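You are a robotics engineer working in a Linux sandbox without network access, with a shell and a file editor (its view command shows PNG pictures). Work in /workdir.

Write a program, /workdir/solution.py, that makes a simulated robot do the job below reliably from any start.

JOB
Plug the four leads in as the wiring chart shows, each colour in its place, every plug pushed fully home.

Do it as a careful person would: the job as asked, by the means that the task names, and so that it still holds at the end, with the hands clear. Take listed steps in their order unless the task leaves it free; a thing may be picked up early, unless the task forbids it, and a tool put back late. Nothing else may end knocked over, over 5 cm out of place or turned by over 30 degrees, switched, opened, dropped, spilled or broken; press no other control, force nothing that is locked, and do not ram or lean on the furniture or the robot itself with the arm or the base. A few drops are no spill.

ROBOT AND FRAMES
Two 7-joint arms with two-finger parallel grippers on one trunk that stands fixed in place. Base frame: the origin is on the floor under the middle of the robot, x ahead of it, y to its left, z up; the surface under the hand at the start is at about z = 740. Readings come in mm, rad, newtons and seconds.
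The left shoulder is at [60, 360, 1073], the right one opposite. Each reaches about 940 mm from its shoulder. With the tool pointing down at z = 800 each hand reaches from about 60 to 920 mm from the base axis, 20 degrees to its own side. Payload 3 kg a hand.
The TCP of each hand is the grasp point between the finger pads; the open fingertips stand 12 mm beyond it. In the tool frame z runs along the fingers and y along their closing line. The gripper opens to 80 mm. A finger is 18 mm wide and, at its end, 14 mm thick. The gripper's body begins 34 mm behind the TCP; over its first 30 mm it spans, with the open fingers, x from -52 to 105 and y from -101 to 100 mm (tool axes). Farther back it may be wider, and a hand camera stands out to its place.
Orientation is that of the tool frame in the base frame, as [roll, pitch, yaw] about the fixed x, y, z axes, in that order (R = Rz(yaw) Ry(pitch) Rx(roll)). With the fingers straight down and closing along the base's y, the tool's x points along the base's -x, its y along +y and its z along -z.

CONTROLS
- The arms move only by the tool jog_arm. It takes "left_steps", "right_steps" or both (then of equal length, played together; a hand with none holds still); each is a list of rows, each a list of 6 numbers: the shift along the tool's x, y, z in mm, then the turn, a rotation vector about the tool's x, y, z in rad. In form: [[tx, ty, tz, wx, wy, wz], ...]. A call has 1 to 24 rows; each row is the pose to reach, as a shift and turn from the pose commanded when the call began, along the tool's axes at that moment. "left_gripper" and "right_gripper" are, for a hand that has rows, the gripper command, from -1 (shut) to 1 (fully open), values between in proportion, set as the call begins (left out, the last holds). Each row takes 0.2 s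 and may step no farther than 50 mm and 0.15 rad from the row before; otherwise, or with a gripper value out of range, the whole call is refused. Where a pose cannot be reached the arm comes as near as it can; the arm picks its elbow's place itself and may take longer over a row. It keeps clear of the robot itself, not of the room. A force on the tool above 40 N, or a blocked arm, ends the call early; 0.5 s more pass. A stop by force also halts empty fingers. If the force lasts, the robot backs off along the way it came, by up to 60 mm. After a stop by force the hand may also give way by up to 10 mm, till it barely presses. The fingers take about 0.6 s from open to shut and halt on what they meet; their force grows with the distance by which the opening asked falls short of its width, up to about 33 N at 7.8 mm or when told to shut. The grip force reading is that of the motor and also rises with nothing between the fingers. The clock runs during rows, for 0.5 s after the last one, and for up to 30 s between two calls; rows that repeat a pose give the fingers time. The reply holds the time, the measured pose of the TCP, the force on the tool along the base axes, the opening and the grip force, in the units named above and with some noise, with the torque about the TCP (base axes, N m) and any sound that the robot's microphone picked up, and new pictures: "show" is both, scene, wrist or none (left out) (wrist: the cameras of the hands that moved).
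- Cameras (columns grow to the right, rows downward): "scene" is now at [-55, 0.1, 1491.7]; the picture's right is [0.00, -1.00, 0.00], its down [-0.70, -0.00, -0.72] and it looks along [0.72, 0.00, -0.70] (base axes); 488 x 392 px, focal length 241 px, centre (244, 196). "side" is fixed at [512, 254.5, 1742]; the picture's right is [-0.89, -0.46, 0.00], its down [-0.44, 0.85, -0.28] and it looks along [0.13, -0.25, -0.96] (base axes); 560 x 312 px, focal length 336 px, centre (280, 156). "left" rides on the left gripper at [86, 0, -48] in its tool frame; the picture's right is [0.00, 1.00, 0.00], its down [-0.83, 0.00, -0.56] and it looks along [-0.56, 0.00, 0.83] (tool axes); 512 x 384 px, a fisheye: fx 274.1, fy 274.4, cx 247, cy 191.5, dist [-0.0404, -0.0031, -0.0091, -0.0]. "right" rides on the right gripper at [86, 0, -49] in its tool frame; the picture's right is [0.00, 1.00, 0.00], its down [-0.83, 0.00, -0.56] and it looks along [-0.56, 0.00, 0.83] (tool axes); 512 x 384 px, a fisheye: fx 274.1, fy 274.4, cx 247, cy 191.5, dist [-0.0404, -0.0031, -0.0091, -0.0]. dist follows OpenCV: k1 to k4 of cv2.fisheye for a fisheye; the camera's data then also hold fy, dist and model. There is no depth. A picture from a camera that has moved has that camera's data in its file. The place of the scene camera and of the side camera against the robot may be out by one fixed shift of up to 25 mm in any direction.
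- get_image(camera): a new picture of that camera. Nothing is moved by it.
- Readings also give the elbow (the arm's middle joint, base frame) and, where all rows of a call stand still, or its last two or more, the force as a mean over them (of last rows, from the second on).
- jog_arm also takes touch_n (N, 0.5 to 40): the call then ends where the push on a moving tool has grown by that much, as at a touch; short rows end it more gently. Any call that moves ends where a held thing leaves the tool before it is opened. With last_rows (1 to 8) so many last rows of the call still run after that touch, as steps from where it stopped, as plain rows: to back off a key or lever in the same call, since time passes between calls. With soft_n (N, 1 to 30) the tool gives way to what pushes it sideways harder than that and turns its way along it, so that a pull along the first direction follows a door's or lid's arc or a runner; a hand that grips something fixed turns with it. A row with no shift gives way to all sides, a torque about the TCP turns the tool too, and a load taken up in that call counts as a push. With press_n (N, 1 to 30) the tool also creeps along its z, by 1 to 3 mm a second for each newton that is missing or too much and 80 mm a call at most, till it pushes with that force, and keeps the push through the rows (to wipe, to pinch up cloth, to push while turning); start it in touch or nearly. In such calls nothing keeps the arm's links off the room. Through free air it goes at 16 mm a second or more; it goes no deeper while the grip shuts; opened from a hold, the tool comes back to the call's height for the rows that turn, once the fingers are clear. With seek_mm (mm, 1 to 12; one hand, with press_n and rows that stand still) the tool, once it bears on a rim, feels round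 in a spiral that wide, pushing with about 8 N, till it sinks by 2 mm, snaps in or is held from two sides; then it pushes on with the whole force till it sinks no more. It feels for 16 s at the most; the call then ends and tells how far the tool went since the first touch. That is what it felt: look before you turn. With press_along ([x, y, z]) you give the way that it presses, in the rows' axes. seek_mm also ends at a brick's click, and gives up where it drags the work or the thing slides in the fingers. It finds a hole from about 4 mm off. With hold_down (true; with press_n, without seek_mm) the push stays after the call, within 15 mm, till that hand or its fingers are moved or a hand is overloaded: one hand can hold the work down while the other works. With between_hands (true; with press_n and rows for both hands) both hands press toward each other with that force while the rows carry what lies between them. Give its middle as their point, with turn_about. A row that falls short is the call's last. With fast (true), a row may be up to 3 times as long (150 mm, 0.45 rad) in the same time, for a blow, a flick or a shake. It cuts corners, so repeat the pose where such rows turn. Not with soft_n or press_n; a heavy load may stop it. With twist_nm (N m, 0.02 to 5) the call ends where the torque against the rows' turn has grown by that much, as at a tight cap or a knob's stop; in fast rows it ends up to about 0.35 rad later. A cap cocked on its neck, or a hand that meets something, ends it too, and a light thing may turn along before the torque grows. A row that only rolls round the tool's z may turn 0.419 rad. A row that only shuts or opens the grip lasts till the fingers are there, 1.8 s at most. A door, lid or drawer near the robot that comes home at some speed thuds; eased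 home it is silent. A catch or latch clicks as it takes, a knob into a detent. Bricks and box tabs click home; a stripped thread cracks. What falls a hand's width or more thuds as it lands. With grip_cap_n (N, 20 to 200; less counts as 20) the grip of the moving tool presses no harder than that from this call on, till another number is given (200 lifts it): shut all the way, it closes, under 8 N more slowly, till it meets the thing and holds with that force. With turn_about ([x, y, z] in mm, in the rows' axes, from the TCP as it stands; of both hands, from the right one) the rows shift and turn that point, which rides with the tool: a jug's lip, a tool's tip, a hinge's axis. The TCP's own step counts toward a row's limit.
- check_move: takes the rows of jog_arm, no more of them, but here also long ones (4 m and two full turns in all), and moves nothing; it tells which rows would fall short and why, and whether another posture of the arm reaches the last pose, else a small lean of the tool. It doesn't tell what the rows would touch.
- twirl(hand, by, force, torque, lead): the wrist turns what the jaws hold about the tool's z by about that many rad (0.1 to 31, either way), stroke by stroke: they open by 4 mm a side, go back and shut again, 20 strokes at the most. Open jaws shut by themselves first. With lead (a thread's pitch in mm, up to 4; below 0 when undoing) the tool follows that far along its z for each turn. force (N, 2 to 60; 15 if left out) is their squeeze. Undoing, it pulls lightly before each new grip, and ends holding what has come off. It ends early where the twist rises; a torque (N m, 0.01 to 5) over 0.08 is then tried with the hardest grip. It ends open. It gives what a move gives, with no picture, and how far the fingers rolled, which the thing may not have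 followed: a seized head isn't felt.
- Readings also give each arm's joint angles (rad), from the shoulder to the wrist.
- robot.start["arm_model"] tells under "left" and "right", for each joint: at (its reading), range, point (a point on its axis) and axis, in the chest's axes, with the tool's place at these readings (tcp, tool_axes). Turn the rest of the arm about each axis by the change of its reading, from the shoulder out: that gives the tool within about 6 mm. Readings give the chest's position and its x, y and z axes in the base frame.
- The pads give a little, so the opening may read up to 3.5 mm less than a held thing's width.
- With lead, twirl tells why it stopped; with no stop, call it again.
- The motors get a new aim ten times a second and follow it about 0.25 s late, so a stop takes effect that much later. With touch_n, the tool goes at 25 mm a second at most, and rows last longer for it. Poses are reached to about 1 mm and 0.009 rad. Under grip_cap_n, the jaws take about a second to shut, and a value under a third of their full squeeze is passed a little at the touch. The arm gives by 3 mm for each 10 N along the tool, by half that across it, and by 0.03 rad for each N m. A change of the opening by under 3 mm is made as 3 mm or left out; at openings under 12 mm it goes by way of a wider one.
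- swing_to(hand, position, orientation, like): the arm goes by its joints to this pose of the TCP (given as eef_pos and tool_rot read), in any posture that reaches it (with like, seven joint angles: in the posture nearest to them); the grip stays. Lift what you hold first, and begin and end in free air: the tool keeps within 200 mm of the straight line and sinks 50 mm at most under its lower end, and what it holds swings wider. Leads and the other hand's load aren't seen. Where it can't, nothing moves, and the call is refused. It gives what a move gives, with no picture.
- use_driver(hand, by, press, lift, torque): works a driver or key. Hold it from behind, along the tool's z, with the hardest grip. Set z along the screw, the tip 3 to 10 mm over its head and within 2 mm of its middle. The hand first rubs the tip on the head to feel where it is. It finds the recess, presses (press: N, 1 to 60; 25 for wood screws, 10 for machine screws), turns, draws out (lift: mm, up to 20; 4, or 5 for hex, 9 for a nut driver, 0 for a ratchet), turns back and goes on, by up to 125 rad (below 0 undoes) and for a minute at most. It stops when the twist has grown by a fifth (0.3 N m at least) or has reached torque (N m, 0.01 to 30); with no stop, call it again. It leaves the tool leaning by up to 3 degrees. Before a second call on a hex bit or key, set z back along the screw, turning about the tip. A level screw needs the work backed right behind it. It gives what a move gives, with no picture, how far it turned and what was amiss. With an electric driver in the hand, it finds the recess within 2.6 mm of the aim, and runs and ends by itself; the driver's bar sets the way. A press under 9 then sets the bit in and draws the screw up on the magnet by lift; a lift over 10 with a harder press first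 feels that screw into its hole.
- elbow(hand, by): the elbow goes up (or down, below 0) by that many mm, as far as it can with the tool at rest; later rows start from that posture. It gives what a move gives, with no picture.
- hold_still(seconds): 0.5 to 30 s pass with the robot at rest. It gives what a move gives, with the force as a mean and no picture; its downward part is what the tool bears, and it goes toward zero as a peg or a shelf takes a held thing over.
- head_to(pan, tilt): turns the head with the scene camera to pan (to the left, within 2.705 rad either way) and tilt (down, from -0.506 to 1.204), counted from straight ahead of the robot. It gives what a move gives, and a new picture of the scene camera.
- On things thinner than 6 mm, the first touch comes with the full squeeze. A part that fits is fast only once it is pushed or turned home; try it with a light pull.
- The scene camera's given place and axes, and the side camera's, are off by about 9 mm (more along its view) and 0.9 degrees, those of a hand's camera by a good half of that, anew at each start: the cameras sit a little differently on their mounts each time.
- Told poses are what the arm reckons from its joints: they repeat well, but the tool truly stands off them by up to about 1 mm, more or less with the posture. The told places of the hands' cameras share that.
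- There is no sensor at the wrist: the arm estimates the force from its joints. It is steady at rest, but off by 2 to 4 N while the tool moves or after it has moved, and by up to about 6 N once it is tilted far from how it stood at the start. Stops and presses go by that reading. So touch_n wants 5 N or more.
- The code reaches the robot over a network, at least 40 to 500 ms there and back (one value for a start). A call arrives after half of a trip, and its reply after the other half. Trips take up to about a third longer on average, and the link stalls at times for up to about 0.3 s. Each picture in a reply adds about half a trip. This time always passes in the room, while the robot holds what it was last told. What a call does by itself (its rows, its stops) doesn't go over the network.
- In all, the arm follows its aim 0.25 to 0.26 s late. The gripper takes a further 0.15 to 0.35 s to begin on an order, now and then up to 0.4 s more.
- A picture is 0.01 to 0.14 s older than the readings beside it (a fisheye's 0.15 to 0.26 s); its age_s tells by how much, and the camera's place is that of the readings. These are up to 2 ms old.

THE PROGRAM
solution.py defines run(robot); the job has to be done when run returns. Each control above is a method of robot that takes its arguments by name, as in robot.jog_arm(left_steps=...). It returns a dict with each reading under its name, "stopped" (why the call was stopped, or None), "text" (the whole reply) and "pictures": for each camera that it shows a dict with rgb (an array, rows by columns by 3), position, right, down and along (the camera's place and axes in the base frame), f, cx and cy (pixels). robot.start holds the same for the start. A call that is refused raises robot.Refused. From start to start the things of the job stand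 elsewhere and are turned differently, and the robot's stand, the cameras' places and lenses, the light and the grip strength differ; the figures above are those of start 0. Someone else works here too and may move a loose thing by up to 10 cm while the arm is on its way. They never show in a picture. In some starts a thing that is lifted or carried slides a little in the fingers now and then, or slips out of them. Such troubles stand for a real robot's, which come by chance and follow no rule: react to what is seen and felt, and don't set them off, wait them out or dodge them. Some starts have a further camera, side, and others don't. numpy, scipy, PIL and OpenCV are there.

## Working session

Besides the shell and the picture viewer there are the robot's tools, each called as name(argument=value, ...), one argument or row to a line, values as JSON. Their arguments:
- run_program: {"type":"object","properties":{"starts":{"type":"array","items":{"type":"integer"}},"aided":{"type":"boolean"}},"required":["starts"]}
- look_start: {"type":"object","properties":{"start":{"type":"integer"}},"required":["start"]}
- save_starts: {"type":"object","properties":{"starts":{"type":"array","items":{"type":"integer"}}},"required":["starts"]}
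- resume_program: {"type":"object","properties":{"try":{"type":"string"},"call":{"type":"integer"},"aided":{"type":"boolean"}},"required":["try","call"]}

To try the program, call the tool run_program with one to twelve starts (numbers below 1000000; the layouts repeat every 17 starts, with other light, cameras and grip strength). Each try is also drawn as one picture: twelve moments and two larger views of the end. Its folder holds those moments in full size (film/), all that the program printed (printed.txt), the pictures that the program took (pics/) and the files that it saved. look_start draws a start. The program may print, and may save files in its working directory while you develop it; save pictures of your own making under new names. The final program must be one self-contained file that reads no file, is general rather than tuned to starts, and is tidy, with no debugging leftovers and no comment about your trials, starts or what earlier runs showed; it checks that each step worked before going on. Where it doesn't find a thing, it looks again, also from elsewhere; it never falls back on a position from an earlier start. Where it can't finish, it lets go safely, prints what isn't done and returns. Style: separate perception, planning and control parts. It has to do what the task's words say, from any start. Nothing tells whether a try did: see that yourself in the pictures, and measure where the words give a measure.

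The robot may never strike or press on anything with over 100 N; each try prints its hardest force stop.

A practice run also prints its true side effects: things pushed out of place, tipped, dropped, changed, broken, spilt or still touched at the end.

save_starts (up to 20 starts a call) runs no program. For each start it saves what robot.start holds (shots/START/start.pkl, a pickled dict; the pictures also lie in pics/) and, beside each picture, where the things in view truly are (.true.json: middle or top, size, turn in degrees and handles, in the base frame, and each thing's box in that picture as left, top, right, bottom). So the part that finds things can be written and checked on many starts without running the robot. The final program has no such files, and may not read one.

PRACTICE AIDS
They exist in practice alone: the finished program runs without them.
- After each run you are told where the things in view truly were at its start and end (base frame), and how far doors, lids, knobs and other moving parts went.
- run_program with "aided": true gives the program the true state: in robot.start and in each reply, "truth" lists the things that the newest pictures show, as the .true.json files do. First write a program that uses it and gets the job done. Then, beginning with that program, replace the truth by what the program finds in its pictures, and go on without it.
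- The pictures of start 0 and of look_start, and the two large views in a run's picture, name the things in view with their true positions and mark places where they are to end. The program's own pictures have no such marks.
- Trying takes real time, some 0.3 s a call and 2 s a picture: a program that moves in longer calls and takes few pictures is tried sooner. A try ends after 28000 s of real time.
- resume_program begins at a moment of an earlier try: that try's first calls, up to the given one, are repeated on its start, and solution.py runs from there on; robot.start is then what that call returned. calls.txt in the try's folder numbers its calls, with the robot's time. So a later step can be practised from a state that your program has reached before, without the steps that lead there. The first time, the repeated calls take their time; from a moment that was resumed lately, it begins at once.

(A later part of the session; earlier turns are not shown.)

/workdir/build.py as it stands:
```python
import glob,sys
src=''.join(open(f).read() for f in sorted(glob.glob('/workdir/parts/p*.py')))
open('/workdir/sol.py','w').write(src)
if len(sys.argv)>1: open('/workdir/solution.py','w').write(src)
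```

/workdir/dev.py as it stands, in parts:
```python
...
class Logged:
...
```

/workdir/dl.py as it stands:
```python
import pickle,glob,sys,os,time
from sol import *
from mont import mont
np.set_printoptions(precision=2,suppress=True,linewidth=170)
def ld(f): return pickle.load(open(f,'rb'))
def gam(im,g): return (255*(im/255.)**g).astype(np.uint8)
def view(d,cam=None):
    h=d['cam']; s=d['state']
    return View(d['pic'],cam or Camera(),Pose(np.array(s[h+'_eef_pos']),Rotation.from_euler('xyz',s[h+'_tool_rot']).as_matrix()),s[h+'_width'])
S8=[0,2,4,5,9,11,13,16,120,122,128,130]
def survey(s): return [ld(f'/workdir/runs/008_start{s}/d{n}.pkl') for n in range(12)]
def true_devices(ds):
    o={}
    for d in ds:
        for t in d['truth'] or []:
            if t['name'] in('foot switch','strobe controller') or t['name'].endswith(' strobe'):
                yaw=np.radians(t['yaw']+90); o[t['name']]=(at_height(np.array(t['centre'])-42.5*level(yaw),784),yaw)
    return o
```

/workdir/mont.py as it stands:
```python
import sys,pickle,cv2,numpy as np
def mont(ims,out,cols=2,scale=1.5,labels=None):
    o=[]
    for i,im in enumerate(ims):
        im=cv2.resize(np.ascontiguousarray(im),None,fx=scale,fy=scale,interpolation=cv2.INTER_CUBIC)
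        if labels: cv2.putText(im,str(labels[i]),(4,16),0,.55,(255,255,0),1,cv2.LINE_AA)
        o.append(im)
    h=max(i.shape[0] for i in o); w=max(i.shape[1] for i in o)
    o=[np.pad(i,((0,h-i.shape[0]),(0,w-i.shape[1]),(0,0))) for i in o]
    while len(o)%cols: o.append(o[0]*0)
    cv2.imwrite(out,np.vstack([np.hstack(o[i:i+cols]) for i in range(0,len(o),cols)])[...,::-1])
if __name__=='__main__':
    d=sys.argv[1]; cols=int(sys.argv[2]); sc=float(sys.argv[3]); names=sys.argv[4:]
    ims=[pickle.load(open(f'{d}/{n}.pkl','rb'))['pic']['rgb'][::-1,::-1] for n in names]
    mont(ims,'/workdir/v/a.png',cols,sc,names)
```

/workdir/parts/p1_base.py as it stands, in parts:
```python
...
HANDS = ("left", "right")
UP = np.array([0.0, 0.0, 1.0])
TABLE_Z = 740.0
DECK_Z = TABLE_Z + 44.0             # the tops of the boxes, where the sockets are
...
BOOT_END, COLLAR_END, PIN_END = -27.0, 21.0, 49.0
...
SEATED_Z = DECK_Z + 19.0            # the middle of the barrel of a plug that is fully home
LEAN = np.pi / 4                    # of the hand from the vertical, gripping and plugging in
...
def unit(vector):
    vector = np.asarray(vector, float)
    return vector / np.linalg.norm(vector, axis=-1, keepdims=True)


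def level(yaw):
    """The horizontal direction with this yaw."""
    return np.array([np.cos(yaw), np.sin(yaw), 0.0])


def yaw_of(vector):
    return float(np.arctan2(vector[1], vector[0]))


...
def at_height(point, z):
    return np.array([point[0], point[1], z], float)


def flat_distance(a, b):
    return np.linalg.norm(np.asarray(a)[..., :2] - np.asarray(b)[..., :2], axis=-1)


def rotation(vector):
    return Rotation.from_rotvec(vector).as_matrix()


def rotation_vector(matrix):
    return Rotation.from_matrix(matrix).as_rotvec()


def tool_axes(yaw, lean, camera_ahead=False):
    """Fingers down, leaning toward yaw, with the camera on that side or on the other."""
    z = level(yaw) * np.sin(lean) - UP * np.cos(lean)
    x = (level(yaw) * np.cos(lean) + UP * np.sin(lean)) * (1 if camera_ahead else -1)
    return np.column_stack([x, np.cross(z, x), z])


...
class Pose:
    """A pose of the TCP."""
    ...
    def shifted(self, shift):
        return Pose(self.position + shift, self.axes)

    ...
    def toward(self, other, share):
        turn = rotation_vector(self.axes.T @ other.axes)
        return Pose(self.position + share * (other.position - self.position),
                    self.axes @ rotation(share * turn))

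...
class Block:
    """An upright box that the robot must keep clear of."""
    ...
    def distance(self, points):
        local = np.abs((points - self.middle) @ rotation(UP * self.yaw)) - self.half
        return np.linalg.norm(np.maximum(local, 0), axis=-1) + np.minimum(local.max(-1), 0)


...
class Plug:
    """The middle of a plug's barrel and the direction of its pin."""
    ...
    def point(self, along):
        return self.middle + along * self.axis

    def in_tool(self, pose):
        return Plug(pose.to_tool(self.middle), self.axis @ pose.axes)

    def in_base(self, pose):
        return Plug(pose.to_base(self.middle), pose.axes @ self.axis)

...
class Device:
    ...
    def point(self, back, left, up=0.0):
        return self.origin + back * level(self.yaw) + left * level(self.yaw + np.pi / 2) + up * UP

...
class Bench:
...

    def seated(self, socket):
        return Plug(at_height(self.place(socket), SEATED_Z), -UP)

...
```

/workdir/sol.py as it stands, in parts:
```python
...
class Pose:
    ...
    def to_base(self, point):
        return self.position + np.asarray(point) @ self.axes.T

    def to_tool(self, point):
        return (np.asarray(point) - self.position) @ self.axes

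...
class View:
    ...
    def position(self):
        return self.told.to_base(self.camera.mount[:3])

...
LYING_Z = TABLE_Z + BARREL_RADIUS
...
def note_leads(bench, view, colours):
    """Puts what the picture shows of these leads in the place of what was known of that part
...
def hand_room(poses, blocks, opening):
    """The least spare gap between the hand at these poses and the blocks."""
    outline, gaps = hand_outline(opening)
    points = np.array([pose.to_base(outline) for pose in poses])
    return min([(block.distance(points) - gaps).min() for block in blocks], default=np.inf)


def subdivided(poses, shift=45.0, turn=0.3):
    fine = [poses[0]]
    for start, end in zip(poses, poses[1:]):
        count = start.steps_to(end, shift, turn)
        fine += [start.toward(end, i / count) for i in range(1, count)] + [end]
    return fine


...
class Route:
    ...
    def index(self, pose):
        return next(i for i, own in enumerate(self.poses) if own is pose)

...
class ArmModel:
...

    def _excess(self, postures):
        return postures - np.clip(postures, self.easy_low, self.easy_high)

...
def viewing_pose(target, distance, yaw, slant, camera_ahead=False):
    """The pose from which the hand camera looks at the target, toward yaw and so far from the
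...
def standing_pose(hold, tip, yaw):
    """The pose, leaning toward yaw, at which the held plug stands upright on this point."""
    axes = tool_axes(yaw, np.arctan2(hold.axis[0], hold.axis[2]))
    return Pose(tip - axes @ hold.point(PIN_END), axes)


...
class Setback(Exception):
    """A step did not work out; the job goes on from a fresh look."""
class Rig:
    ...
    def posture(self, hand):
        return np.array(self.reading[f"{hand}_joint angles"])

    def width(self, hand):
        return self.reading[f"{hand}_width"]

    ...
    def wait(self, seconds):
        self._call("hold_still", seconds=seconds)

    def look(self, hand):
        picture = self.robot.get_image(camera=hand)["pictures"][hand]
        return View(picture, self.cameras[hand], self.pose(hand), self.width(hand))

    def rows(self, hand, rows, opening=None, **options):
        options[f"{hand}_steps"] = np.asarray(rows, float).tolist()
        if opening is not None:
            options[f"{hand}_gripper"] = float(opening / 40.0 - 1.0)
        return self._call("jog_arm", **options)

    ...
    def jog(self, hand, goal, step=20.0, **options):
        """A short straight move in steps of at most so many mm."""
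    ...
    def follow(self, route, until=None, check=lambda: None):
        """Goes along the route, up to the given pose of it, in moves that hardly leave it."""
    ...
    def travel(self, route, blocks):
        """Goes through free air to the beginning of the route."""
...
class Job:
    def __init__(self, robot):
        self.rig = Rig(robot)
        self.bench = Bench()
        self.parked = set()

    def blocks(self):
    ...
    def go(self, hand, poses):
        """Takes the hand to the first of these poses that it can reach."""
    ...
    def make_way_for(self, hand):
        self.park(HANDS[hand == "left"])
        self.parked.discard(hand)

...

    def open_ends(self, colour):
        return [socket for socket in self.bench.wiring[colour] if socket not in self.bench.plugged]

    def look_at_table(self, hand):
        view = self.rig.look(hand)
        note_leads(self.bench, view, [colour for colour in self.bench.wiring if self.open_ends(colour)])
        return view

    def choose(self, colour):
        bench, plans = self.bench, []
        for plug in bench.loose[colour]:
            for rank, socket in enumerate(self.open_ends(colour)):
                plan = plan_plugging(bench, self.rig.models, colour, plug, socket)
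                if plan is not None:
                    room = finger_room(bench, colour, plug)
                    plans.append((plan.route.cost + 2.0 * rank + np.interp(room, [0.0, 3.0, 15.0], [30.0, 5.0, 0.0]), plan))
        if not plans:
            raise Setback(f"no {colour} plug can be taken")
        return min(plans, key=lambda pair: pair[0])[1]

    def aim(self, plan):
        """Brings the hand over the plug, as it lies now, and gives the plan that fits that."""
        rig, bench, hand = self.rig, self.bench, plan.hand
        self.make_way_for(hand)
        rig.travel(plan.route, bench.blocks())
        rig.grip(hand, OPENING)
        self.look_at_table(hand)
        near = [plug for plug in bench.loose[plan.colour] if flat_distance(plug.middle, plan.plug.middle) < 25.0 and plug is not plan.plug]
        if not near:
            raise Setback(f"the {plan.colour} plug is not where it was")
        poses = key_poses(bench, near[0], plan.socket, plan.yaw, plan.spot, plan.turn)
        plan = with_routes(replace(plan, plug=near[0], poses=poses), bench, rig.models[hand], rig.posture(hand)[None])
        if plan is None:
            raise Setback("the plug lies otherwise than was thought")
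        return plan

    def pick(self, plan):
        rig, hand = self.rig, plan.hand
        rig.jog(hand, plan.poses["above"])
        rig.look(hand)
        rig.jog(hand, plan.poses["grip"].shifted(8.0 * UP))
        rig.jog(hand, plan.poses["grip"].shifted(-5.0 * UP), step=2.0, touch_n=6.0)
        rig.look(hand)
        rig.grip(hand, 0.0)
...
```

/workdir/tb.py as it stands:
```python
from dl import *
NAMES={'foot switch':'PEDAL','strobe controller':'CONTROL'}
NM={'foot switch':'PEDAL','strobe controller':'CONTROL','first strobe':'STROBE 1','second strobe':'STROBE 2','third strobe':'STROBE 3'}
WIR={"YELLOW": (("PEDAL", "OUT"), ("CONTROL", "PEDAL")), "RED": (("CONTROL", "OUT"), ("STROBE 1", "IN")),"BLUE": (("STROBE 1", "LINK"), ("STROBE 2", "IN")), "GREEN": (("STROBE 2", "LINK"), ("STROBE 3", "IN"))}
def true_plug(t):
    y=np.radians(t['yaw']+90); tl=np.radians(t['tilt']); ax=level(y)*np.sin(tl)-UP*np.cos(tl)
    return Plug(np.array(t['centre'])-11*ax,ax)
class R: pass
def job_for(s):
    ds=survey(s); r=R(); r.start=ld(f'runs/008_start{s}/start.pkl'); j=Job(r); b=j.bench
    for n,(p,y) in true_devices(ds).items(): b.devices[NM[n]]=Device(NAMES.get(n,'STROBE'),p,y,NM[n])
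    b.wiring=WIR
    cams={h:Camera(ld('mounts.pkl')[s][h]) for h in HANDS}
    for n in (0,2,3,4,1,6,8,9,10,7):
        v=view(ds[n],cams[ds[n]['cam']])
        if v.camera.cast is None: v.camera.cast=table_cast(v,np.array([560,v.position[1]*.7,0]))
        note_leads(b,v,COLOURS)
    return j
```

View /workdir/v/a.png

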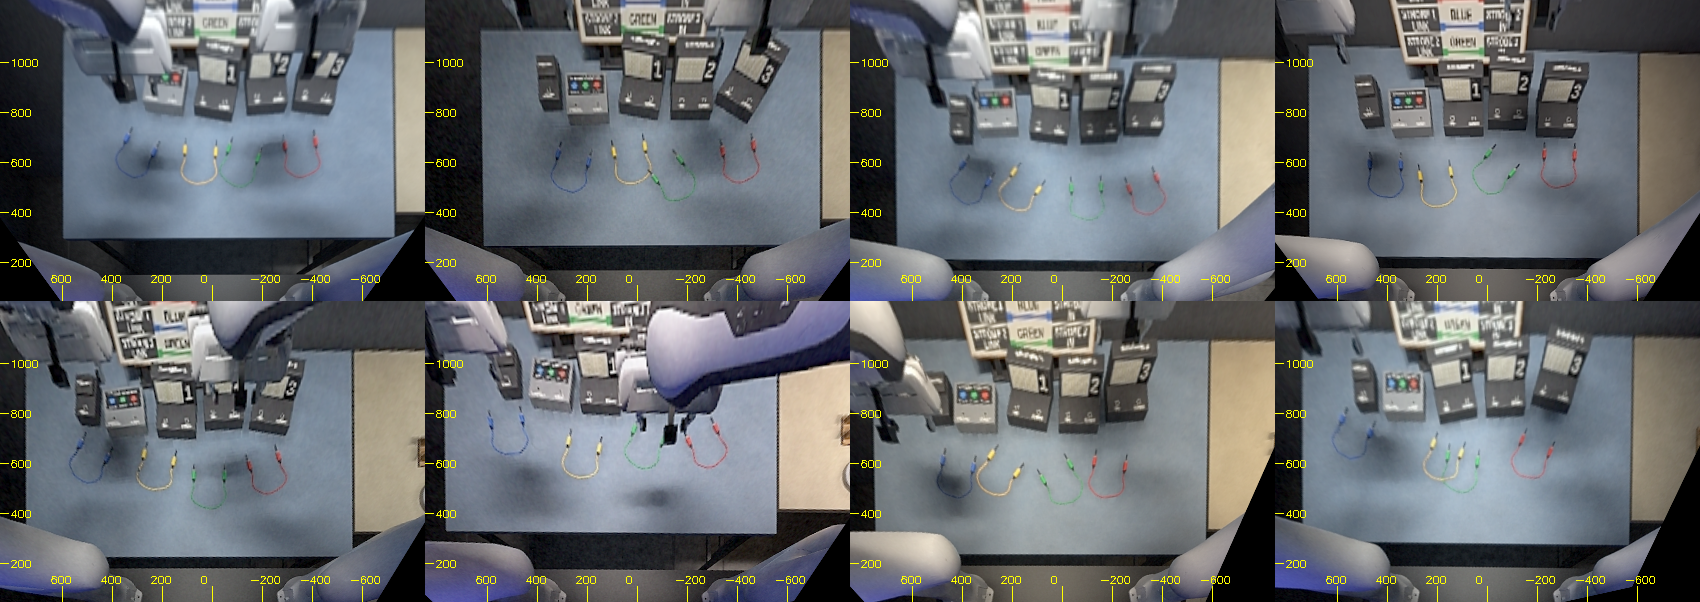

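```bash
cd /workdir
cat > parts/p4_plan.py <<'E'


# ---- Picking a plug up and bringing it to its socket, or to a better place

OPENING = 30.0                      # of the fingers, to take a plug and to let it go
CARRY_Z = TABLE_Z + 365.0           # of the TCP when a whole lead hangs from the hand
PIN_DEPTH = PIN_END - (SEATED_Z - DECK_Z)


@dataclass(frozen=True)
class Grip:
    """A way to take a lying plug: the hand leans toward the pin, or away from it."""
    lean: float = LEAN
    camera_ahead: bool = True

    def pose(self, plug):
        """The pose at which the fingers touch the table on both sides of the barrel."""
        height = 12.0 * np.cos(self.lean) + 9.0 * abs(np.sin(self.lean)) + 1.0
        axes = tool_axes(yaw_of(plug.axis), self.lean, self.camera_ahead)
        return Pose(at_height(plug.point(-4.0 * self.lean / LEAN), TABLE_Z + height), axes)

    def hold(self):
        """The plug in the tool frame, once it is gripped."""
        plug = Plug(LYING_Z * UP, level(0.0))
        return plug.in_tool(self.pose(plug))


PLUGGING_GRIP = Grip()
MOVING_GRIPS = (PLUGGING_GRIP, Grip(0.3), Grip(-0.3, False), Grip(-LEAN, False), Grip(-0.3), Grip(0.3, False))


@dataclass
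class Plan:
    """What a hand does with one plug; its poses, by name, all lie on the route."""
    colour: str
    plug: Plug
    grip: Grip
    poses: dict
    socket: tuple = None            # None if the plug is only laid elsewhere
    spot: np.ndarray = None         # where the plug that hangs from the lead is set down
    route: Route = None

    @property
    def hand(self):
        return self.route.hand


def standing_pose(hold, tip, yaw):
    """The pose, leaning toward yaw, at which the held plug stands upright on this point."""
    axes = tool_axes(yaw, np.arctan2(hold.axis[0], hold.axis[2]))
    return Pose(tip - axes @ hold.point(PIN_END), axes)


def picking_poses(plug, grip):
    pose = grip.pose(plug)
    return {"look": pose.shifted(55.0 * UP - 65.0 * pose.axes[:, 2]), "above": pose.shifted(40.0 * UP),
            "grip": pose, "lifted": pose.shifted(105.0 * UP)}


def carrying_poses(plug, grip, spot, way):
    """The whole lead is lifted, and its hanging plug set down on the spot; the hand goes on
    along way, so that this plug comes to lie with its pin pointing back."""
    over = at_height(spot + 70.0 * way, CARRY_Z)
    axes = grip.pose(Plug(spot, way)).axes
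    return {"raised": Pose(at_height(plug.point(-40.0), CARRY_Z), grip.pose(plug).axes),
            "carried": Pose(over, axes), "landed": Pose(over - 70.0 * UP, axes),
            "lowered": Pose(at_height(spot + 115.0 * way, TABLE_Z + 148.0), axes)}


def plugging_poses(start, place, yaw, turn):
    """From the start the plug is stood up and brought down into the socket at this place.
    turn is the way round for a turn that is mostly a roll of the wrist."""
    seat = standing_pose(PLUGGING_GRIP.hold(), place - PIN_DEPTH * UP, yaw)
    ready = seat.shifted((PIN_DEPTH + 35.0) * UP - 75.0 * level(yaw))
    halfway = start.toward(ready, 0.5).shifted(15.0 * UP)
    roll = rotation_vector(start.axes.T @ ready.axes)
    if np.linalg.norm(roll) > 2.2 and roll[2] * turn < 0:
        halfway.axes = halfway.axes @ rotation(np.pi * unit(roll))
    return {"halfway": halfway, "ready": ready, "hover": seat.shifted((PIN_DEPTH + 25.0) * UP), "seat": seat}


class Planner:
    """Chooses hand, grip and way for what is to be done with a plug."""
    GOOD_COST = 4.0

    def __init__(self, bench, models):
        self.bench, self.models = bench, models

    def clutter(self, colour, but=None):
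        """Points of the other leads, and of this lead's plugs but one, on the table."""
        points = [points for other, points in self.bench.cords.items() if other != colour]
        points += [[plug.point(along) for along in range(-27, 50, 3)]
                   for plugs in self.bench.loose.values() for plug in plugs if plug is not but]
        return np.vstack([np.zeros((4, 3)), *points])

    def finger_room(self, colour, plug):
        """The gap between the clutter and the patch of table that the fingers sweep."""
        patch = Block(plug.point(-2.0), (9.0, OPENING / 2 + 14.0, 50.0), yaw_of(plug.axis))
        return np.sort(patch.distance(self.clutter(colour, plug)))[3]

    def box_room(self, points):
        return np.min([block.distance(points) for device in self.bench.devices.values()
                       for block in device.blocks()])

    def on_table(self, point):
        """Whether the point is in the part of the table that lies before the boxes."""
        origins = np.array([device.origin for device in self.bench.devices.values()])
        return (point[0] > np.median(origins[:, 0]) - 400.0
                and origins[:, 1].min() - 130.0 < point[1] < origins[:, 1].max() + 130.0)

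    def free_spot(self, colour, socket):
        """The best place before the socket for the other plug of the lead."""
        place = self.bench.place(socket)
        clutter = np.vstack([np.zeros((1, 3)), *[p for other, p in self.bench.cords.items() if other != colour]])

        def worth(spot):
            way = unit(at_height(place - spot, 0.0))
            room = min(flat_distance(clutter, spot + along * way).min() for along in (-25.0, 5.0, 35.0))
            return min(room, 55.0) + 0.5 * min(self.box_room(spot), 175.0) - 15.0 * abs(yaw_of(way))

        spots = [at_height(place - distance * level(yaw), LYING_Z)
                 for yaw in np.radians(np.arange(-40, 41, 10)) for distance in (230.0, 200.0)]
        return max(filter(self.on_table, spots), key=worth)

    def routed(self, plan, hand, posture=None):
        """The plan with this arm's best route, from the posture if one is given; or None."""
        blocks, poses = self.bench.blocks(plan.socket), list(plan.poses.values())
        if hand_room(subdivided(poses, 25.0, 0.2), blocks, OPENING) < 0:
            return None
        if posture is None:
            routes = self.models[hand].routes(poses, blocks, 1)
        else:
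            routes = self.models[hand].routes(poses, blocks, 0, posture[None])
        return replace(plan, route=routes[0]) if routes else None

    def reaches(self, hand, poses):
        blocks = self.bench.blocks()
        return hand_room(poses, blocks, OPENING) > 0 and bool(self.models[hand].routes(poses, blocks))

    def best(self, candidates):
        """Of pairs of a plan and a hand, the first that is good, or else the best."""
        plans = []
        for plan, hand in candidates:
            plan = self.routed(plan, hand)
            if plan is not None:
                plans.append(plan)
                if plan.route.cost < self.GOOD_COST or len(plans) > 4:
                    break
        return min(plans, key=lambda plan: plan.route.cost, default=None)

    def hands_for(self, plug, grip, side):
        poses = list(picking_poses(plug, grip).values())
        return [hand for hand in (HANDS if side > 0 else HANDS[::-1]) if self.reaches(hand, poses)]

    def plugging_yaws(self, socket):
        """The ways that the hand may lean at this socket, best first."""
        blocks, seat = self.bench.blocks(socket), self.bench.place(socket) - PIN_DEPTH * UP
        rated = []
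        for yaw in np.linspace(-0.8, 0.8, 9):
            room = hand_room([standing_pose(PLUGGING_GRIP.hold(), seat, yaw)], blocks, OPENING)
            if room > 0:
                rated.append((abs(yaw - 0.5 * self.bench.devices[socket[0]].yaw) - 0.05 * min(room, 8.0), yaw))
        return [yaw for _, yaw in sorted(rated)]

    def plugging(self, colour, plug, socket):
        """A plan that puts this plug into this socket, or None."""
        place, spot = self.bench.place(socket), None
        poses = picking_poses(plug, PLUGGING_GRIP)
        if len(self.bench.open_ends(colour)) == 2:
            spot = self.free_spot(colour, socket)
            poses |= carrying_poses(plug, PLUGGING_GRIP, spot, unit(at_height(place - spot, 0.0)))
        hands = self.hands_for(plug, PLUGGING_GRIP, plug.middle[1] + place[1])

        def candidates():
            for yaw, hand in itertools.product(self.plugging_yaws(socket), hands):
                ending = plugging_poses(list(poses.values())[-1], place, yaw, -1 if hand == "left" else 1)
                if self.reaches(hand, [ending["hover"], ending["seat"]]):
                    yield Plan(colour, plug, PLUGGING_GRIP, poses | ending, socket, spot), hand

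        return self.best(candidates())

    def resting_places(self, colour, plug):
        """Plugs laid on free table, from where they are likely to be plugged in well."""
        bench, ends = self.bench, self.bench.open_ends(colour)
        clutter, middle = self.clutter(colour, plug), np.mean([bench.place(end) for end in ends], 0)
        anchors = [bench.place(end) for end in bench.wiring[colour] if end not in ends]
        rated = []
        for back, left in itertools.product(range(120, 301, 30), range(-210, 211, 30)):
            spot = at_height(middle + [-back, left, 0.0], LYING_Z)
            ways = [unit(at_height(spot - anchor, 0.0)) for anchor in anchors] or [level(yaw) for yaw in (-0.6, 0.0, 0.6)]
            for way in ways:
                laid = Plug(spot, way)
                room = min(flat_distance(clutter, laid.point(along)).min() for along in (-15.0, 15.0))
                if (self.on_table(laid.point(-150.0)) and self.box_room(spot) > (140.0 if anchors else 90.0)
                        and all(flat_distance(anchor, spot) < 240.0 for anchor in anchors) and room > 25.0):
                    rated.append((min(room, 60.0) - 0.15 * abs(spot[1]) - 0.05 * back - 10.0 * abs(way[1]), laid))
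        return [laid for _, laid in sorted(rated, key=lambda pair: -pair[0])]

    def moving(self, colour, plug):
        """A plan that lays this plug where a plan for plugging it in exists, or None."""
        ends = self.bench.open_ends(colour)
        grips = [(grip, hand) for grip in MOVING_GRIPS for hand in self.hands_for(plug, grip, plug.middle[1])]
        for laid in self.resting_places(colour, plug)[:40:2] if grips else []:
            spot = laid.point(-190.0) if len(ends) == 2 else None

            def candidates():
                for grip, hand in grips[:4]:
                    poses = picking_poses(plug, grip)
                    if spot is not None:
                        poses |= carrying_poses(plug, grip, spot, laid.axis)
                    poses |= {"over": grip.pose(laid).shifted(70.0 * UP), "rest": grip.pose(laid)}
                    yield Plan(colour, plug, grip, poses, None, spot), hand

            plan = self.best(candidates())
            if plan is not None and any(self.plugging(colour, laid, end) for end in ends):
                return plan
        return None

    def next_step(self, colour):
        """The best thing to do next with a plug of this lead that has room for the fingers."""
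        plugs = sorted(self.bench.loose[colour], key=lambda plug: -self.finger_room(colour, plug))
        plugs = [plug for plug in plugs if self.finger_room(colour, plug) > 2.0]
        plans = []
        for socket, plug in itertools.product(self.bench.open_ends(colour), plugs):
            plans.append(self.plugging(colour, plug, socket))
            if plans[-1] is not None and plans[-1].route.cost < self.GOOD_COST:
                break
        plans = [plan for plan in plans if plan is not None and plan.route.cost < 3 * self.GOOD_COST]
        if plans:
            return min(plans, key=lambda plan: plan.route.cost)
        return next(filter(None, (self.moving(colour, plug) for plug in plugs)), None)
E
python3 - <<'E'
s=open('parts/p1_base.py').read()
s=s.replace('''    def seated(self, socket):''','''    def open_ends(self, colour):
        return [socket for socket in self.wiring[colour] if socket not in self.plugged]

    def seated(self, socket):''')
open('parts/p1_base.py','w').write(s)
E
python3 build.py
cat > t_plan.py <<'E'
from tb import *
for s in map(int,sys.argv[1:]):
    j=job_for(s); b=j.bench; P=Planner(b,j.rig.models); print(s)
    for c in b.wiring:
        for k in range(4):
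            if not b.open_ends(c): break
            t=time.time(); p=P.next_step(c)
            if p is None: print('   NONE',c,[round(P.finger_room(c,q)) for q in b.loose[c]],'t %.1f'%(time.time()-t)); break
            print('  ',c,p.socket,p.hand,'cost %.1f'%p.route.cost,'yaw %.2f'%yaw_of(list(p.poses.values())[-1].axes[:,2]),p.spot if p.socket else list(p.poses.values())[-1].position,'t %.1f'%(time.time()-t))
            b.cords[c]=np.zeros((0,3))
            if p.socket:
                b.plugged.add(p.socket)
                b.loose[c]=[Plug(p.spot,unit(at_height(p.spot-b.place(p.socket),0)))] if p.spot is not None else []
            else: b.loose[c]=[p.grip.hold().in_base(p.poses['rest'])]
E
(python3 t_plan.py 0 2 4 > o1.txt & python3 t_plan.py 5 9 16 > o2.txt; wait); cat o1.txt o2.txt
```

```text
0
   YELLOW ('PEDAL', 'OUT') left cost 1.8 yaw 0.00 [670.1  439.89 747.  ] t 0.2
   YELLOW ('CONTROL', 'PEDAL') left cost 0.9 yaw 0.00 None t 0.1
   RED ('STROBE 1', 'IN') right cost 1.3 yaw 0.00 [576.91  21.37 747.  ] t 2.4
   NONE RED [29] t 1.1
   BLUE ('STROBE 1', 'LINK') left cost 1.7 yaw 0.00 [575.52  21.51 747.  ] t 0.2
   NONE BLUE [-4] t 0.0
   GREEN ('STROBE 2', 'LINK') right cost 1.3 yaw 0.00 [ 589.39 -254.87  747.  ] t 0.2
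   GREEN ('STROBE 3', 'IN') right cost 1.0 yaw 0.00 None t 0.2
2
   YELLOW ('PEDAL', 'OUT') left cost 1.7 yaw 0.00 [579.4  382.18 747.  ] t 0.2
   YELLOW ('CONTROL', 'PEDAL') left cost 1.4 yaw 0.00 None t 0.2
   RED None right cost 0.5 yaw 0.00 [611.89  10.46 755.12] t 3.8
   RED ('CONTROL', 'OUT') left cost 0.8 yaw 0.00 [520.42  86.6  747.  ] t 0.2
   RED ('STROBE 1', 'IN') left cost 0.9 yaw 0.20 None t 0.2
   BLUE ('STROBE 1', 'LINK') left cost 1.8 yaw 0.00 [548.52  14.51 747.  ] t 0.2
   BLUE ('STROBE 2', 'IN') right cost 1.4 yaw 0.00 None t 0.1
   GREEN ('STROBE 2', 'LINK') right cost 1.9 yaw 0.00 [ 529.5 -255.   747. ] t 1.0
   NONE GREEN [900] t 1.6
4
   YELLOW ('PEDAL', 'OUT') left cost 2.0 yaw -0.20 [536.32 488.04 747.  ] t 0.4
   YELLOW ('CONTROL', 'PEDAL') left cost 1.8 yaw 0.20 None t 0.2
   RED None right cost 1.0 yaw 0.00 [564.63  -0.32 755.12] t 4.0
   RED ('CONTROL', 'OUT') left cost 1.1 yaw 0.00 [495.39 179.13 747.  ] t 0.3
   NONE RED [46] t 3.9
   BLUE None left cost 0.7 yaw 0.00 [577.65  13.3  755.12] t 5.1
   BLUE ('STROBE 1', 'LINK') right cost 1.0 yaw 0.00 [472.05  20.6  747.  ] t 0.2
   BLUE ('STROBE 2', 'IN') left cost 1.0 yaw 0.00 None t 0.3
   GREEN ('STROBE 2', 'LINK') right cost 1.5 yaw 0.00 [ 475.39 -213.87  747.  ] t 0.2
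   GREEN ('STROBE 3', 'IN') right cost 1.1 yaw 0.40 None t 0.3
5
   YELLOW ('PEDAL', 'OUT') left cost 2.0 yaw 0.00 [537.63 536.82 747.  ] t 0.3
   YELLOW ('CONTROL', 'PEDAL') left cost 0.8 yaw -0.40 None t 0.5
   RED ('CONTROL', 'OUT') right cost 1.3 yaw 0.00 [475.15 228.45 747.  ] t 0.2
   NONE RED [49] t 4.0
   BLUE ('STROBE 1', 'LINK') left cost 1.6 yaw 0.00 [493.08 109.93 747.  ] t 1.2
   BLUE ('STROBE 2', 'IN') left cost 1.2 yaw 0.20 None t 0.2
   GREEN ('STROBE 2', 'LINK') right cost 1.2 yaw 0.00 [ 504.81 -135.25  747.  ] t 0.2
   GREEN ('STROBE 3', 'IN') right cost 0.9 yaw 0.60 None t 0.5
9
   YELLOW ('CONTROL', 'PEDAL') left cost 1.8 yaw 0.00 [480.81 355.94 747.  ] t 2.1
   YELLOW ('PEDAL', 'OUT') left cost 0.7 yaw -0.40 None t 0.2
   RED ('CONTROL', 'OUT') left cost 1.6 yaw 0.00 [486.39 276.13 747.  ] t 0.4
   NONE RED [122] t 4.9
   BLUE None left cost 1.1 yaw 0.00 [567.1    4.5  755.12] t 4.2
   BLUE ('STROBE 1', 'LINK') left cost 1.6 yaw 0.00 [485.   163.17 747.  ] t 0.2
   BLUE ('STROBE 2', 'IN') left cost 1.4 yaw 0.40 None t 0.2
   GREEN ('STROBE 2', 'LINK') right cost 1.1 yaw 0.00 [508.92 -95.46 747.  ] t 0.2
   GREEN ('STROBE 3', 'IN') right cost 1.8 yaw 0.00 None t 0.2
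16
   YELLOW ('PEDAL', 'OUT') left cost 1.8 yaw 0.00 [561.05 423.84 747.  ] t 0.2
   YELLOW ('CONTROL', 'PEDAL') left cost 1.4 yaw 0.00 None t 0.1
   RED ('CONTROL', 'OUT') left cost 1.5 yaw 0.00 [527.5 278.  747. ] t 0.3
   RED ('STROBE 1', 'IN') left cost 1.3 yaw 0.00 None t 0.2
   BLUE ('STROBE 2', 'IN') left cost 1.5 yaw 0.00 [548.46 -24.28 747.  ] t 1.2
   BLUE ('STROBE 1', 'LINK') left cost 1.7 yaw 0.20 None t 0.2
   GREEN ('STROBE 2', 'LINK') left cost 1.0 yaw 0.00 [ 552.65 -104.17  747.  ] t 0.3
   GREEN ('STROBE 3', 'IN') right cost 0.8 yaw 0.40 None t 0.2
```

```bash
cd /workdir && python3 - <<'E'
s=open('parts/p4_plan.py').read()
a=s.index('    def free_spot('); b=s.index('    def routed(')
s=s[:a]+'''    def free_spot(self, colour, socket):
        """The best place before the socket for the other plug of the lead."""
        place = self.bench.place(socket)
        other = next(end for end in self.bench.wiring[colour] if end != socket)
        clutter = np.vstack([np.zeros((1, 3)), *[p for own, p in self.bench.cords.items() if own != colour]])
        seats = [[standing_pose(PLUGGING_GRIP.hold(), self.bench.place(other), yaw)] for yaw in (-0.3, 0.3)]
        hands = [hand for hand in HANDS if any(self.reaches(hand, seat) for seat in seats)]
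        rated = []
        for yaw, distance in itertools.product(np.radians(np.arange(-50, 51, 10)), (230.0, 200.0)):
            laid = Plug(at_height(place - distance * level(yaw), LYING_Z), -level(yaw))
            room = min(flat_distance(clutter, laid.point(along)).min() for along in (25.0, -5.0, -35.0))
            span = min([self.models[hand].span(PLUGGING_GRIP.pose(laid)) for hand in hands], default=0.0)
            worth = (min(room, 55.0) + 0.6 * min(self.box_room(laid.middle), 165.0) - 10.0 * abs(yaw)
                     - 500.0 * max(span - 0.9, 0.0))
            if self.on_table(laid.middle):
                rated.append((worth, laid.middle))
        return max(rated, key=lambda pair: pair[0])[1]

'''+s[b:]
s=s.replace('''            ways = [unit(at_height(spot - anchor, 0.0)) for anchor in anchors] or [level(yaw) for yaw in (-0.6, 0.0, 0.6)]
            for way in ways:
                laid = Plug(spot, way)
''','''            outward = yaw_of(spot - anchors[0]) if anchors else 0.0
            for swerve in (-0.9, 0.0, 0.9):
                laid = Plug(spot, level(outward + swerve))
                span = min(model.span(PLUGGING_GRIP.pose(laid)) for model in self.models.values())
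''').replace('''                    rated.append((min(room, 60.0) - 0.15 * abs(spot[1]) - 0.05 * back - 10.0 * abs(way[1]), laid))''',
'''                    worth = (min(room, 60.0) - 0.15 * abs(spot[1] - 0.5 * middle[1]) - 0.05 * back - 8.0 * abs(swerve)
                             - 500.0 * max(span - 0.9, 0.0))
                    rated.append((worth, laid))''')
s=s.replace('"look": pose.shifted(55.0 * UP - 65.0 * pose.axes[:, 2])','"look": pose.shifted(75.0 * UP - 25.0 * pose.axes[:, 2])')
open('parts/p4_plan.py','w').write(s)
s=open('parts/p3_arm.py').read()
s=s.replace('''    def _excess(self''','''    def span(self, pose):
        """How far the arm is stretched with the tool at this pose; 1 is its whole length."""
        shoulder, elbow, wrist = self.points[1], self.points[3], self.points[5]
        length = np.linalg.norm(elbow - shoulder) + np.linalg.norm(wrist - elbow)
        return np.linalg.norm(pose.to_base([0.0, 0.0, self.tool.to_tool(wrist)[2]]) - shoulder) / length

    def _excess(self''')
open('parts/p3_arm.py','w').write(s)
s=open('parts/p6_job.py').read()
s=s[:s.index('    def open_ends')]+'''    def look_at_table(self, hand):
        view = self.rig.look(hand)
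        note_leads(self.bench, view, [colour for colour in self.bench.wiring if self.bench.open_ends(colour)])
        return view

    def aim(self, plan):
        """Brings the hand over the plug, as it lies now, and gives the plan that fits that."""
        rig, bench, hand = self.rig, self.bench, plan.hand
        self.make_way_for(hand)
        rig.travel(plan.route, bench.blocks())
        rig.grip(hand, 60.0)
        self.look_at_table(hand)
        rig.grip(hand, OPENING)
        near = [plug for plug in bench.loose[plan.colour] if flat_distance(plug.middle, plan.plug.middle) < 25.0 and plug is not plan.plug]
        if not near:
            raise Setback(f"the {plan.colour} plug is not where it was")
        plan = replace(plan, plug=near[0], poses=plan.poses | picking_poses(near[0], plan.grip))
        plan = self.planner.routed(plan, hand, rig.posture(hand))
        if plan is None:
            raise Setback("the plug lies otherwise than was thought")
        return plan

    def pick(self, plan):
        rig, hand = self.rig, plan.hand
        rig.jog(hand, plan.poses["above"])
        rig.jog(hand, plan.poses["grip"].shifted(8.0 * UP))
        rig.jog(hand, plan.poses["grip"].shifted(-5.0 * UP), step=2.0, touch_n=6.0)
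        rig.look(hand)
        rig.grip(hand, 0.0)
        rig.look(hand)
        if not 11.0 < rig.width(hand) < 15.0:
            raise Setback(f"the fingers missed the {plan.colour} plug")
        rig.jog(hand, plan.poses["above"])

    def insert(self, plan):
        rig, hand = self.rig, plan.hand
        hold = plan.grip.hold()
        place, yaw = self.bench.place(plan.socket), yaw_of(plan.poses["seat"].axes[:, 2])
        rig.jog(hand, standing_pose(hold, place + 6.0 * UP, yaw))
        rig.look(hand)
        rig.jog(hand, standing_pose(hold, place - 12.0 * UP, yaw), step=2.0, touch_n=12.0)
        if hold.in_base(rig.pose(hand)).point(PIN_END)[2] > DECK_Z - 6.0:
            rig.look(hand)
            rig.rows(hand, np.zeros((1, 6)), press_n=12.0, seek_mm=7.0, press_along=hold.axis.tolist())
        rig.jog(hand, rig.pose(hand).shifted((standing_pose(hold, place, 0).position[2] - PIN_DEPTH - 9.0 - rig.pose(hand).position[2]) * UP), step=2.0, touch_n=28.0)
        rig.look(hand)
        rig.grip(hand, OPENING)
        here = rig.pose(hand)
        rig.jog(hand, here.shifted(-70.0 * here.axes[:, 2]))
        rig.look(hand)
        self.bench.plugged.add(plan.socket)

    def lay(self, plan):
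        rig, hand = self.rig, plan.hand
        rig.jog(hand, plan.poses["rest"].shifted(8.0 * UP))
        rig.jog(hand, plan.poses["rest"].shifted(-5.0 * UP), step=2.0, touch_n=6.0)
        rig.grip(hand, OPENING)
        rig.jog(hand, plan.poses["over"])

    def step(self, colour):
        rig = self.rig
        plan = self.planner.next_step(colour)
        if plan is None:
            raise Setback(f"no {colour} plug can be taken")
        plan = self.aim(plan)
        print(rig.robot.n, colour, plan.socket, plan.hand, "cost %.1f" % plan.route.cost, "spot", plan.spot, plan.socket and self.bench.place(plan.socket))
        self.pick(plan)
        self.bench.loose[colour], self.bench.cords[colour] = [], np.zeros((0, 3))
        for name in ("lifted", "carried", "lowered", "ready", "hover", "over"):
            if name in plan.poses:
                rig.follow(plan.route, plan.poses[name])
                if name == "carried":
                    rig.wait(1.5)
                if name in ("carried", "ready", "hover"):
                    rig.look(plan.hand)
        if plan.socket:
            self.insert(plan)
        else:
            self.lay(plan)
        if self.bench.open_ends(colour):
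            target = plan.spot + 40.0 * level(0.0) if plan.socket else plan.poses["rest"].position - 50.0 * level(0.0)
            self.go(plan.hand, [viewing_pose(target, 330.0, 0.0, 0.2)])
            self.look_at_table(plan.hand)
            print("  other end", [(p.middle.round(), round(np.degrees(yaw_of(p.axis)))) for p in self.bench.loose[colour]])
'''
s=s.replace("        self.parked = set()\n","        self.planner = Planner(self.bench, self.rig.models)\n        self.parked = set()\n")
open('parts/p6_job.py','w').write(s)
E
python3 build.py
cat > solution.py <<'E'
import sys
sys.path.insert(0,'/workdir')
from sol import *
from dev import Logged
import pickle
def run(robot):
    job=Job(Logged(robot))
    job.survey()
    pickle.dump((job.rig.cameras,job.bench),open('state.pkl','wb'))
    try:
        for colour in job.bench.wiring:
            for _ in range(4):
                if job.bench.open_ends(colour): job.step(colour)
    except Setback as e: print('SETBACK',e)
E
(python3 t_plan.py 0 2 4 > o1.txt & python3 t_plan.py 5 9 16 > o2.txt; wait); cat o1.txt o2.txt | grep -i -E "none [A-Z]+ \[|^[0-9]|None (left|right)"
```

```text
0
2
   RED None right cost 0.5 yaw 0.00 [611.89  40.46 755.12] t 4.1
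   NONE GREEN [900] t 3.3
4
   RED None right cost 1.0 yaw 0.00 [564.63  59.68 755.12] t 4.2
   RED None left cost 0.6 yaw -1.70 [527.44  64.19 755.85] t 1.6
   BLUE None left cost 0.7 yaw 0.00 [577.65  13.3  755.12] t 4.9
5
   RED None left cost 0.5 yaw 2.37 [500.68 198.47 755.85] t 6.2
9
   NONE YELLOW [0] t 0.0
   RED None left cost 0.5 yaw 2.50 [527.14 222.08 755.85] t 5.1
   BLUE None left cost 1.1 yaw 0.00 [567.1    4.5  755.12] t 4.3
16
```

run_program(
  starts=[0,16,5],
  aided=true,
)

```text
start 0: the program ran to its end; ended at 105 s after 69 calls; force stops 0; side effects: none; picture: runs/009_start0/film.png
truly, at the start (base frame, mm): yellow lead middle [558.0, 45.0, 743.0]; yellow plug middle [658.0, 97.0, 747.0], turned -94.0 degrees; yellow plug middle [649.0, -23.0, 747.0], turned -94.0 degrees; red lead middle [585.0, -362.0, 743.0]; red plug middle [672.0, -290.0, 747.0], turned -82.0 degrees; red plug middle [688.0, -409.0, 747.0], turned -82.0 degrees; blue lead middle [593.0, 311.0, 743.0]; blue plug middle [706.0, 320.0, 747.0], turned -117.0 degrees; blue plug middle [651.0, 214.0, 747.0], turned -117.0 degrees; green lead middle [552.0, -101.0, 743.0]; green plug middle [662.0, -76.0, 747.0], turned -109.0 degrees; green plug middle [623.0, -189.0, 747.0], turned -109.0 degrees; second strobe middle [859.0, -212.0, 799.0], turned -86.0 degrees; first strobe middle [841.0, -26.0, 799.0], turned -101.0 degrees; strobe controller middle [864.0, 167.0, 762.0], turned -98.0 degrees; third strobe middle [861.0, -399.0, 799.0], turned -98.0 degrees
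truly, at the end (base frame, mm): yellow lead middle [813.0, 244.0, 830.0]; yellow plug middle [870.0, 321.0, 813.0], turned 33.0 degrees; yellow plug middle [794.0, 270.0, 748.0], turned -151.0 degrees; red lead middle [585.0, -362.0, 743.0]; red plug middle [672.0, -290.0, 747.0], turned -82.0 degrees; red plug middle [688.0, -409.0, 747.0], turned -82.0 degrees; blue lead middle [611.0, 287.0, 743.0]; blue plug middle [705.0, 231.0, 747.0], turned -148.0 degrees; blue plug middle [650.0, 213.0, 747.0], turned -114.0 degrees; green lead middle [552.0, -101.0, 743.0]; green plug middle [662.0, -76.0, 747.0], turned -109.0 degrees; green plug middle [623.0, -189.0, 747.0], turned -109.0 degrees; foot switch middle [911.0, 333.0, 768.0], turned -79.0 degrees; strobe controller middle [864.0, 167.0, 762.0], turned -98.0 degrees
5 [] {'YELLOW': 2, 'RED': 2, 'BLUE': 2, 'GREEN': 2}
35 YELLOW ('PEDAL', 'OUT') left cost 1.8 spot [675.25 438.37 747.  ] [874.44 323.37 784.  ]
  other end []
SETBACK no YELLOW plug can be taken

start 16: the program ran to its end; ended at 121 s after 63 calls; force stops 0; side effects: none; picture: runs/009_start16/film.png
truly, at the start (base frame, mm): yellow lead middle [543.0, 189.0, 745.0]; yellow plug middle [651.0, 210.0, 747.0], turned -111.0 degrees; yellow plug middle [614.0, 101.0, 747.0], turned -110.0 degrees; red lead middle [560.0, -155.0, 743.0]; red plug middle [672.0, -138.0, 747.0], turned -113.0 degrees; red plug middle [624.0, -248.0, 747.0], turned -113.0 degrees; blue lead middle [629.0, 551.0, 743.0]; blue plug middle [741.0, 564.0, 747.0], turned -115.0 degrees; blue plug middle [690.0, 456.0, 747.0], turned -115.0 degrees; green lead middle [500.0, 112.0, 743.0]; green plug middle [605.0, 155.0, 747.0], turned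 -99.0 degrees; green plug middle [585.0, 38.0, 747.0], turned -99.0 degrees; second strobe middle [823.0, -62.0, 799.0], turned -87.0 degrees; strobe controller middle [800.0, 318.0, 762.0], turned -90.0 degrees; third strobe middle [852.0, -257.0, 799.0], turned -105.0 degrees; foot switch middle [830.0, 466.0, 768.0], turned -87.0 degrees
truly, at the end (base frame, mm): yellow lead middle [732.0, 380.0, 790.0]; yellow plug middle [788.0, 464.0, 792.0], turned 94.0 degrees; yellow plug middle [674.0, 237.0, 748.0], turned 167.0 degrees; red lead middle [560.0, -155.0, 743.0]; red plug middle [672.0, -138.0, 747.0], turned -113.0 degrees; red plug middle [624.0, -248.0, 747.0], turned -113.0 degrees; blue lead middle [629.0, 551.0, 743.0]; blue plug middle [741.0, 564.0, 747.0], turned -115.0 degrees; blue plug middle [690.0, 456.0, 747.0], turned -115.0 degrees; green lead middle [500.0, 114.0, 743.0]; green plug middle [605.0, 161.0, 747.0], turned -98.0 degrees; green plug middle [585.0, 38.0, 747.0], turned -99.0 degrees; foot switch middle [830.0, 466.0, 768.0], turned -87.0 degrees; strobe controller middle [800.0, 318.0, 762.0], turned -90.0 degrees; first strobe middle [802.0, 128.0, 799.0], turned -79.0 degrees; wiring chart middle [993.0, 110.0, 882.0], turned -90.0 degrees
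5 [] {'YELLOW': 2, 'RED': 2, 'BLUE': 1, 'GREEN': 2}
35 YELLOW ('PEDAL', 'OUT') left cost 1.7 spot [561.77 424.81 747.  ] [788.27 464.75 784.  ]
SETBACK the left hand fell short of its goal

start 5: the program ran to its end; ended at 102 s after 66 calls; force stops 0; side effects: none; picture: runs/009_start5/film.png
truly, at the start (base frame, mm): yellow lead middle [445.0, 171.0, 743.0]; yellow plug middle [531.0, 245.0, 747.0], turned -81.0 degrees; yellow plug middle [549.0, 126.0, 747.0], turned -81.0 degrees; red lead middle [526.0, -301.0, 743.0]; red plug middle [623.0, -243.0, 747.0], turned -91.0 degrees; red plug middle [620.0, -363.0, 747.0], turned -91.0 degrees; blue lead middle [479.0, 380.0, 743.0]; blue plug middle [575.0, 439.0, 747.0], turned -91.0 degrees; blue plug middle [574.0, 319.0, 747.0], turned -91.0 degrees; green lead middle [508.0, -14.0, 743.0]; green plug middle [621.0, -28.0, 747.0], turned -129.0 degrees; green plug middle [545.0, -121.0, 747.0], turned -129.0 degrees; second strobe middle [778.0, -96.0, 799.0], turned -91.0 degrees; third strobe middle [752.0, -283.0, 799.0], turned -91.0 degrees; first strobe middle [751.0, 72.0, 799.0], turned -89.0 degrees; strobe controller middle [744.0, 272.0, 762.0], turned -85.0 degrees
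truly, at the end (base frame, mm): yellow lead middle [740.0, 377.0, 831.0]; yellow plug middle [676.0, 429.0, 752.0], turned 73.0 degrees; yellow plug middle [737.0, 421.0, 792.0], turned 94.0 degrees; red lead middle [526.0, -301.0, 743.0]; red plug middle [623.0, -243.0, 747.0], turned -91.0 degrees; red plug middle [620.0, -363.0, 747.0], turned -91.0 degrees; blue lead middle [479.0, 380.0, 743.0]; blue plug middle [575.0, 439.0, 747.0], turned -91.0 degrees; blue plug middle [574.0, 319.0, 747.0], turned -91.0 degrees; green lead middle [508.0, -14.0, 743.0]; green plug middle [621.0, -28.0, 747.0], turned -129.0 degrees; green plug middle [545.0, -121.0, 747.0], turned -129.0 degrees; foot switch middle [779.0, 427.0, 768.0], turned -83.0 degrees; strobe controller middle [744.0, 272.0, 762.0], turned -85.0 degrees; first strobe middle [751.0, 72.0, 799.0], turned -89.0 degrees; wiring chart middle [941.0, 68.0, 882.0], turned -89.0 degrees
5 [] {'YELLOW': 2, 'RED': 2, 'BLUE': 2, 'GREEN': 2}
35 YELLOW ('PEDAL', 'OUT') left cost 2.0 spot [538.37 536.52 747.  ] [737.55 421.52 784.  ]
SETBACK the left hand fell short of its goal
```

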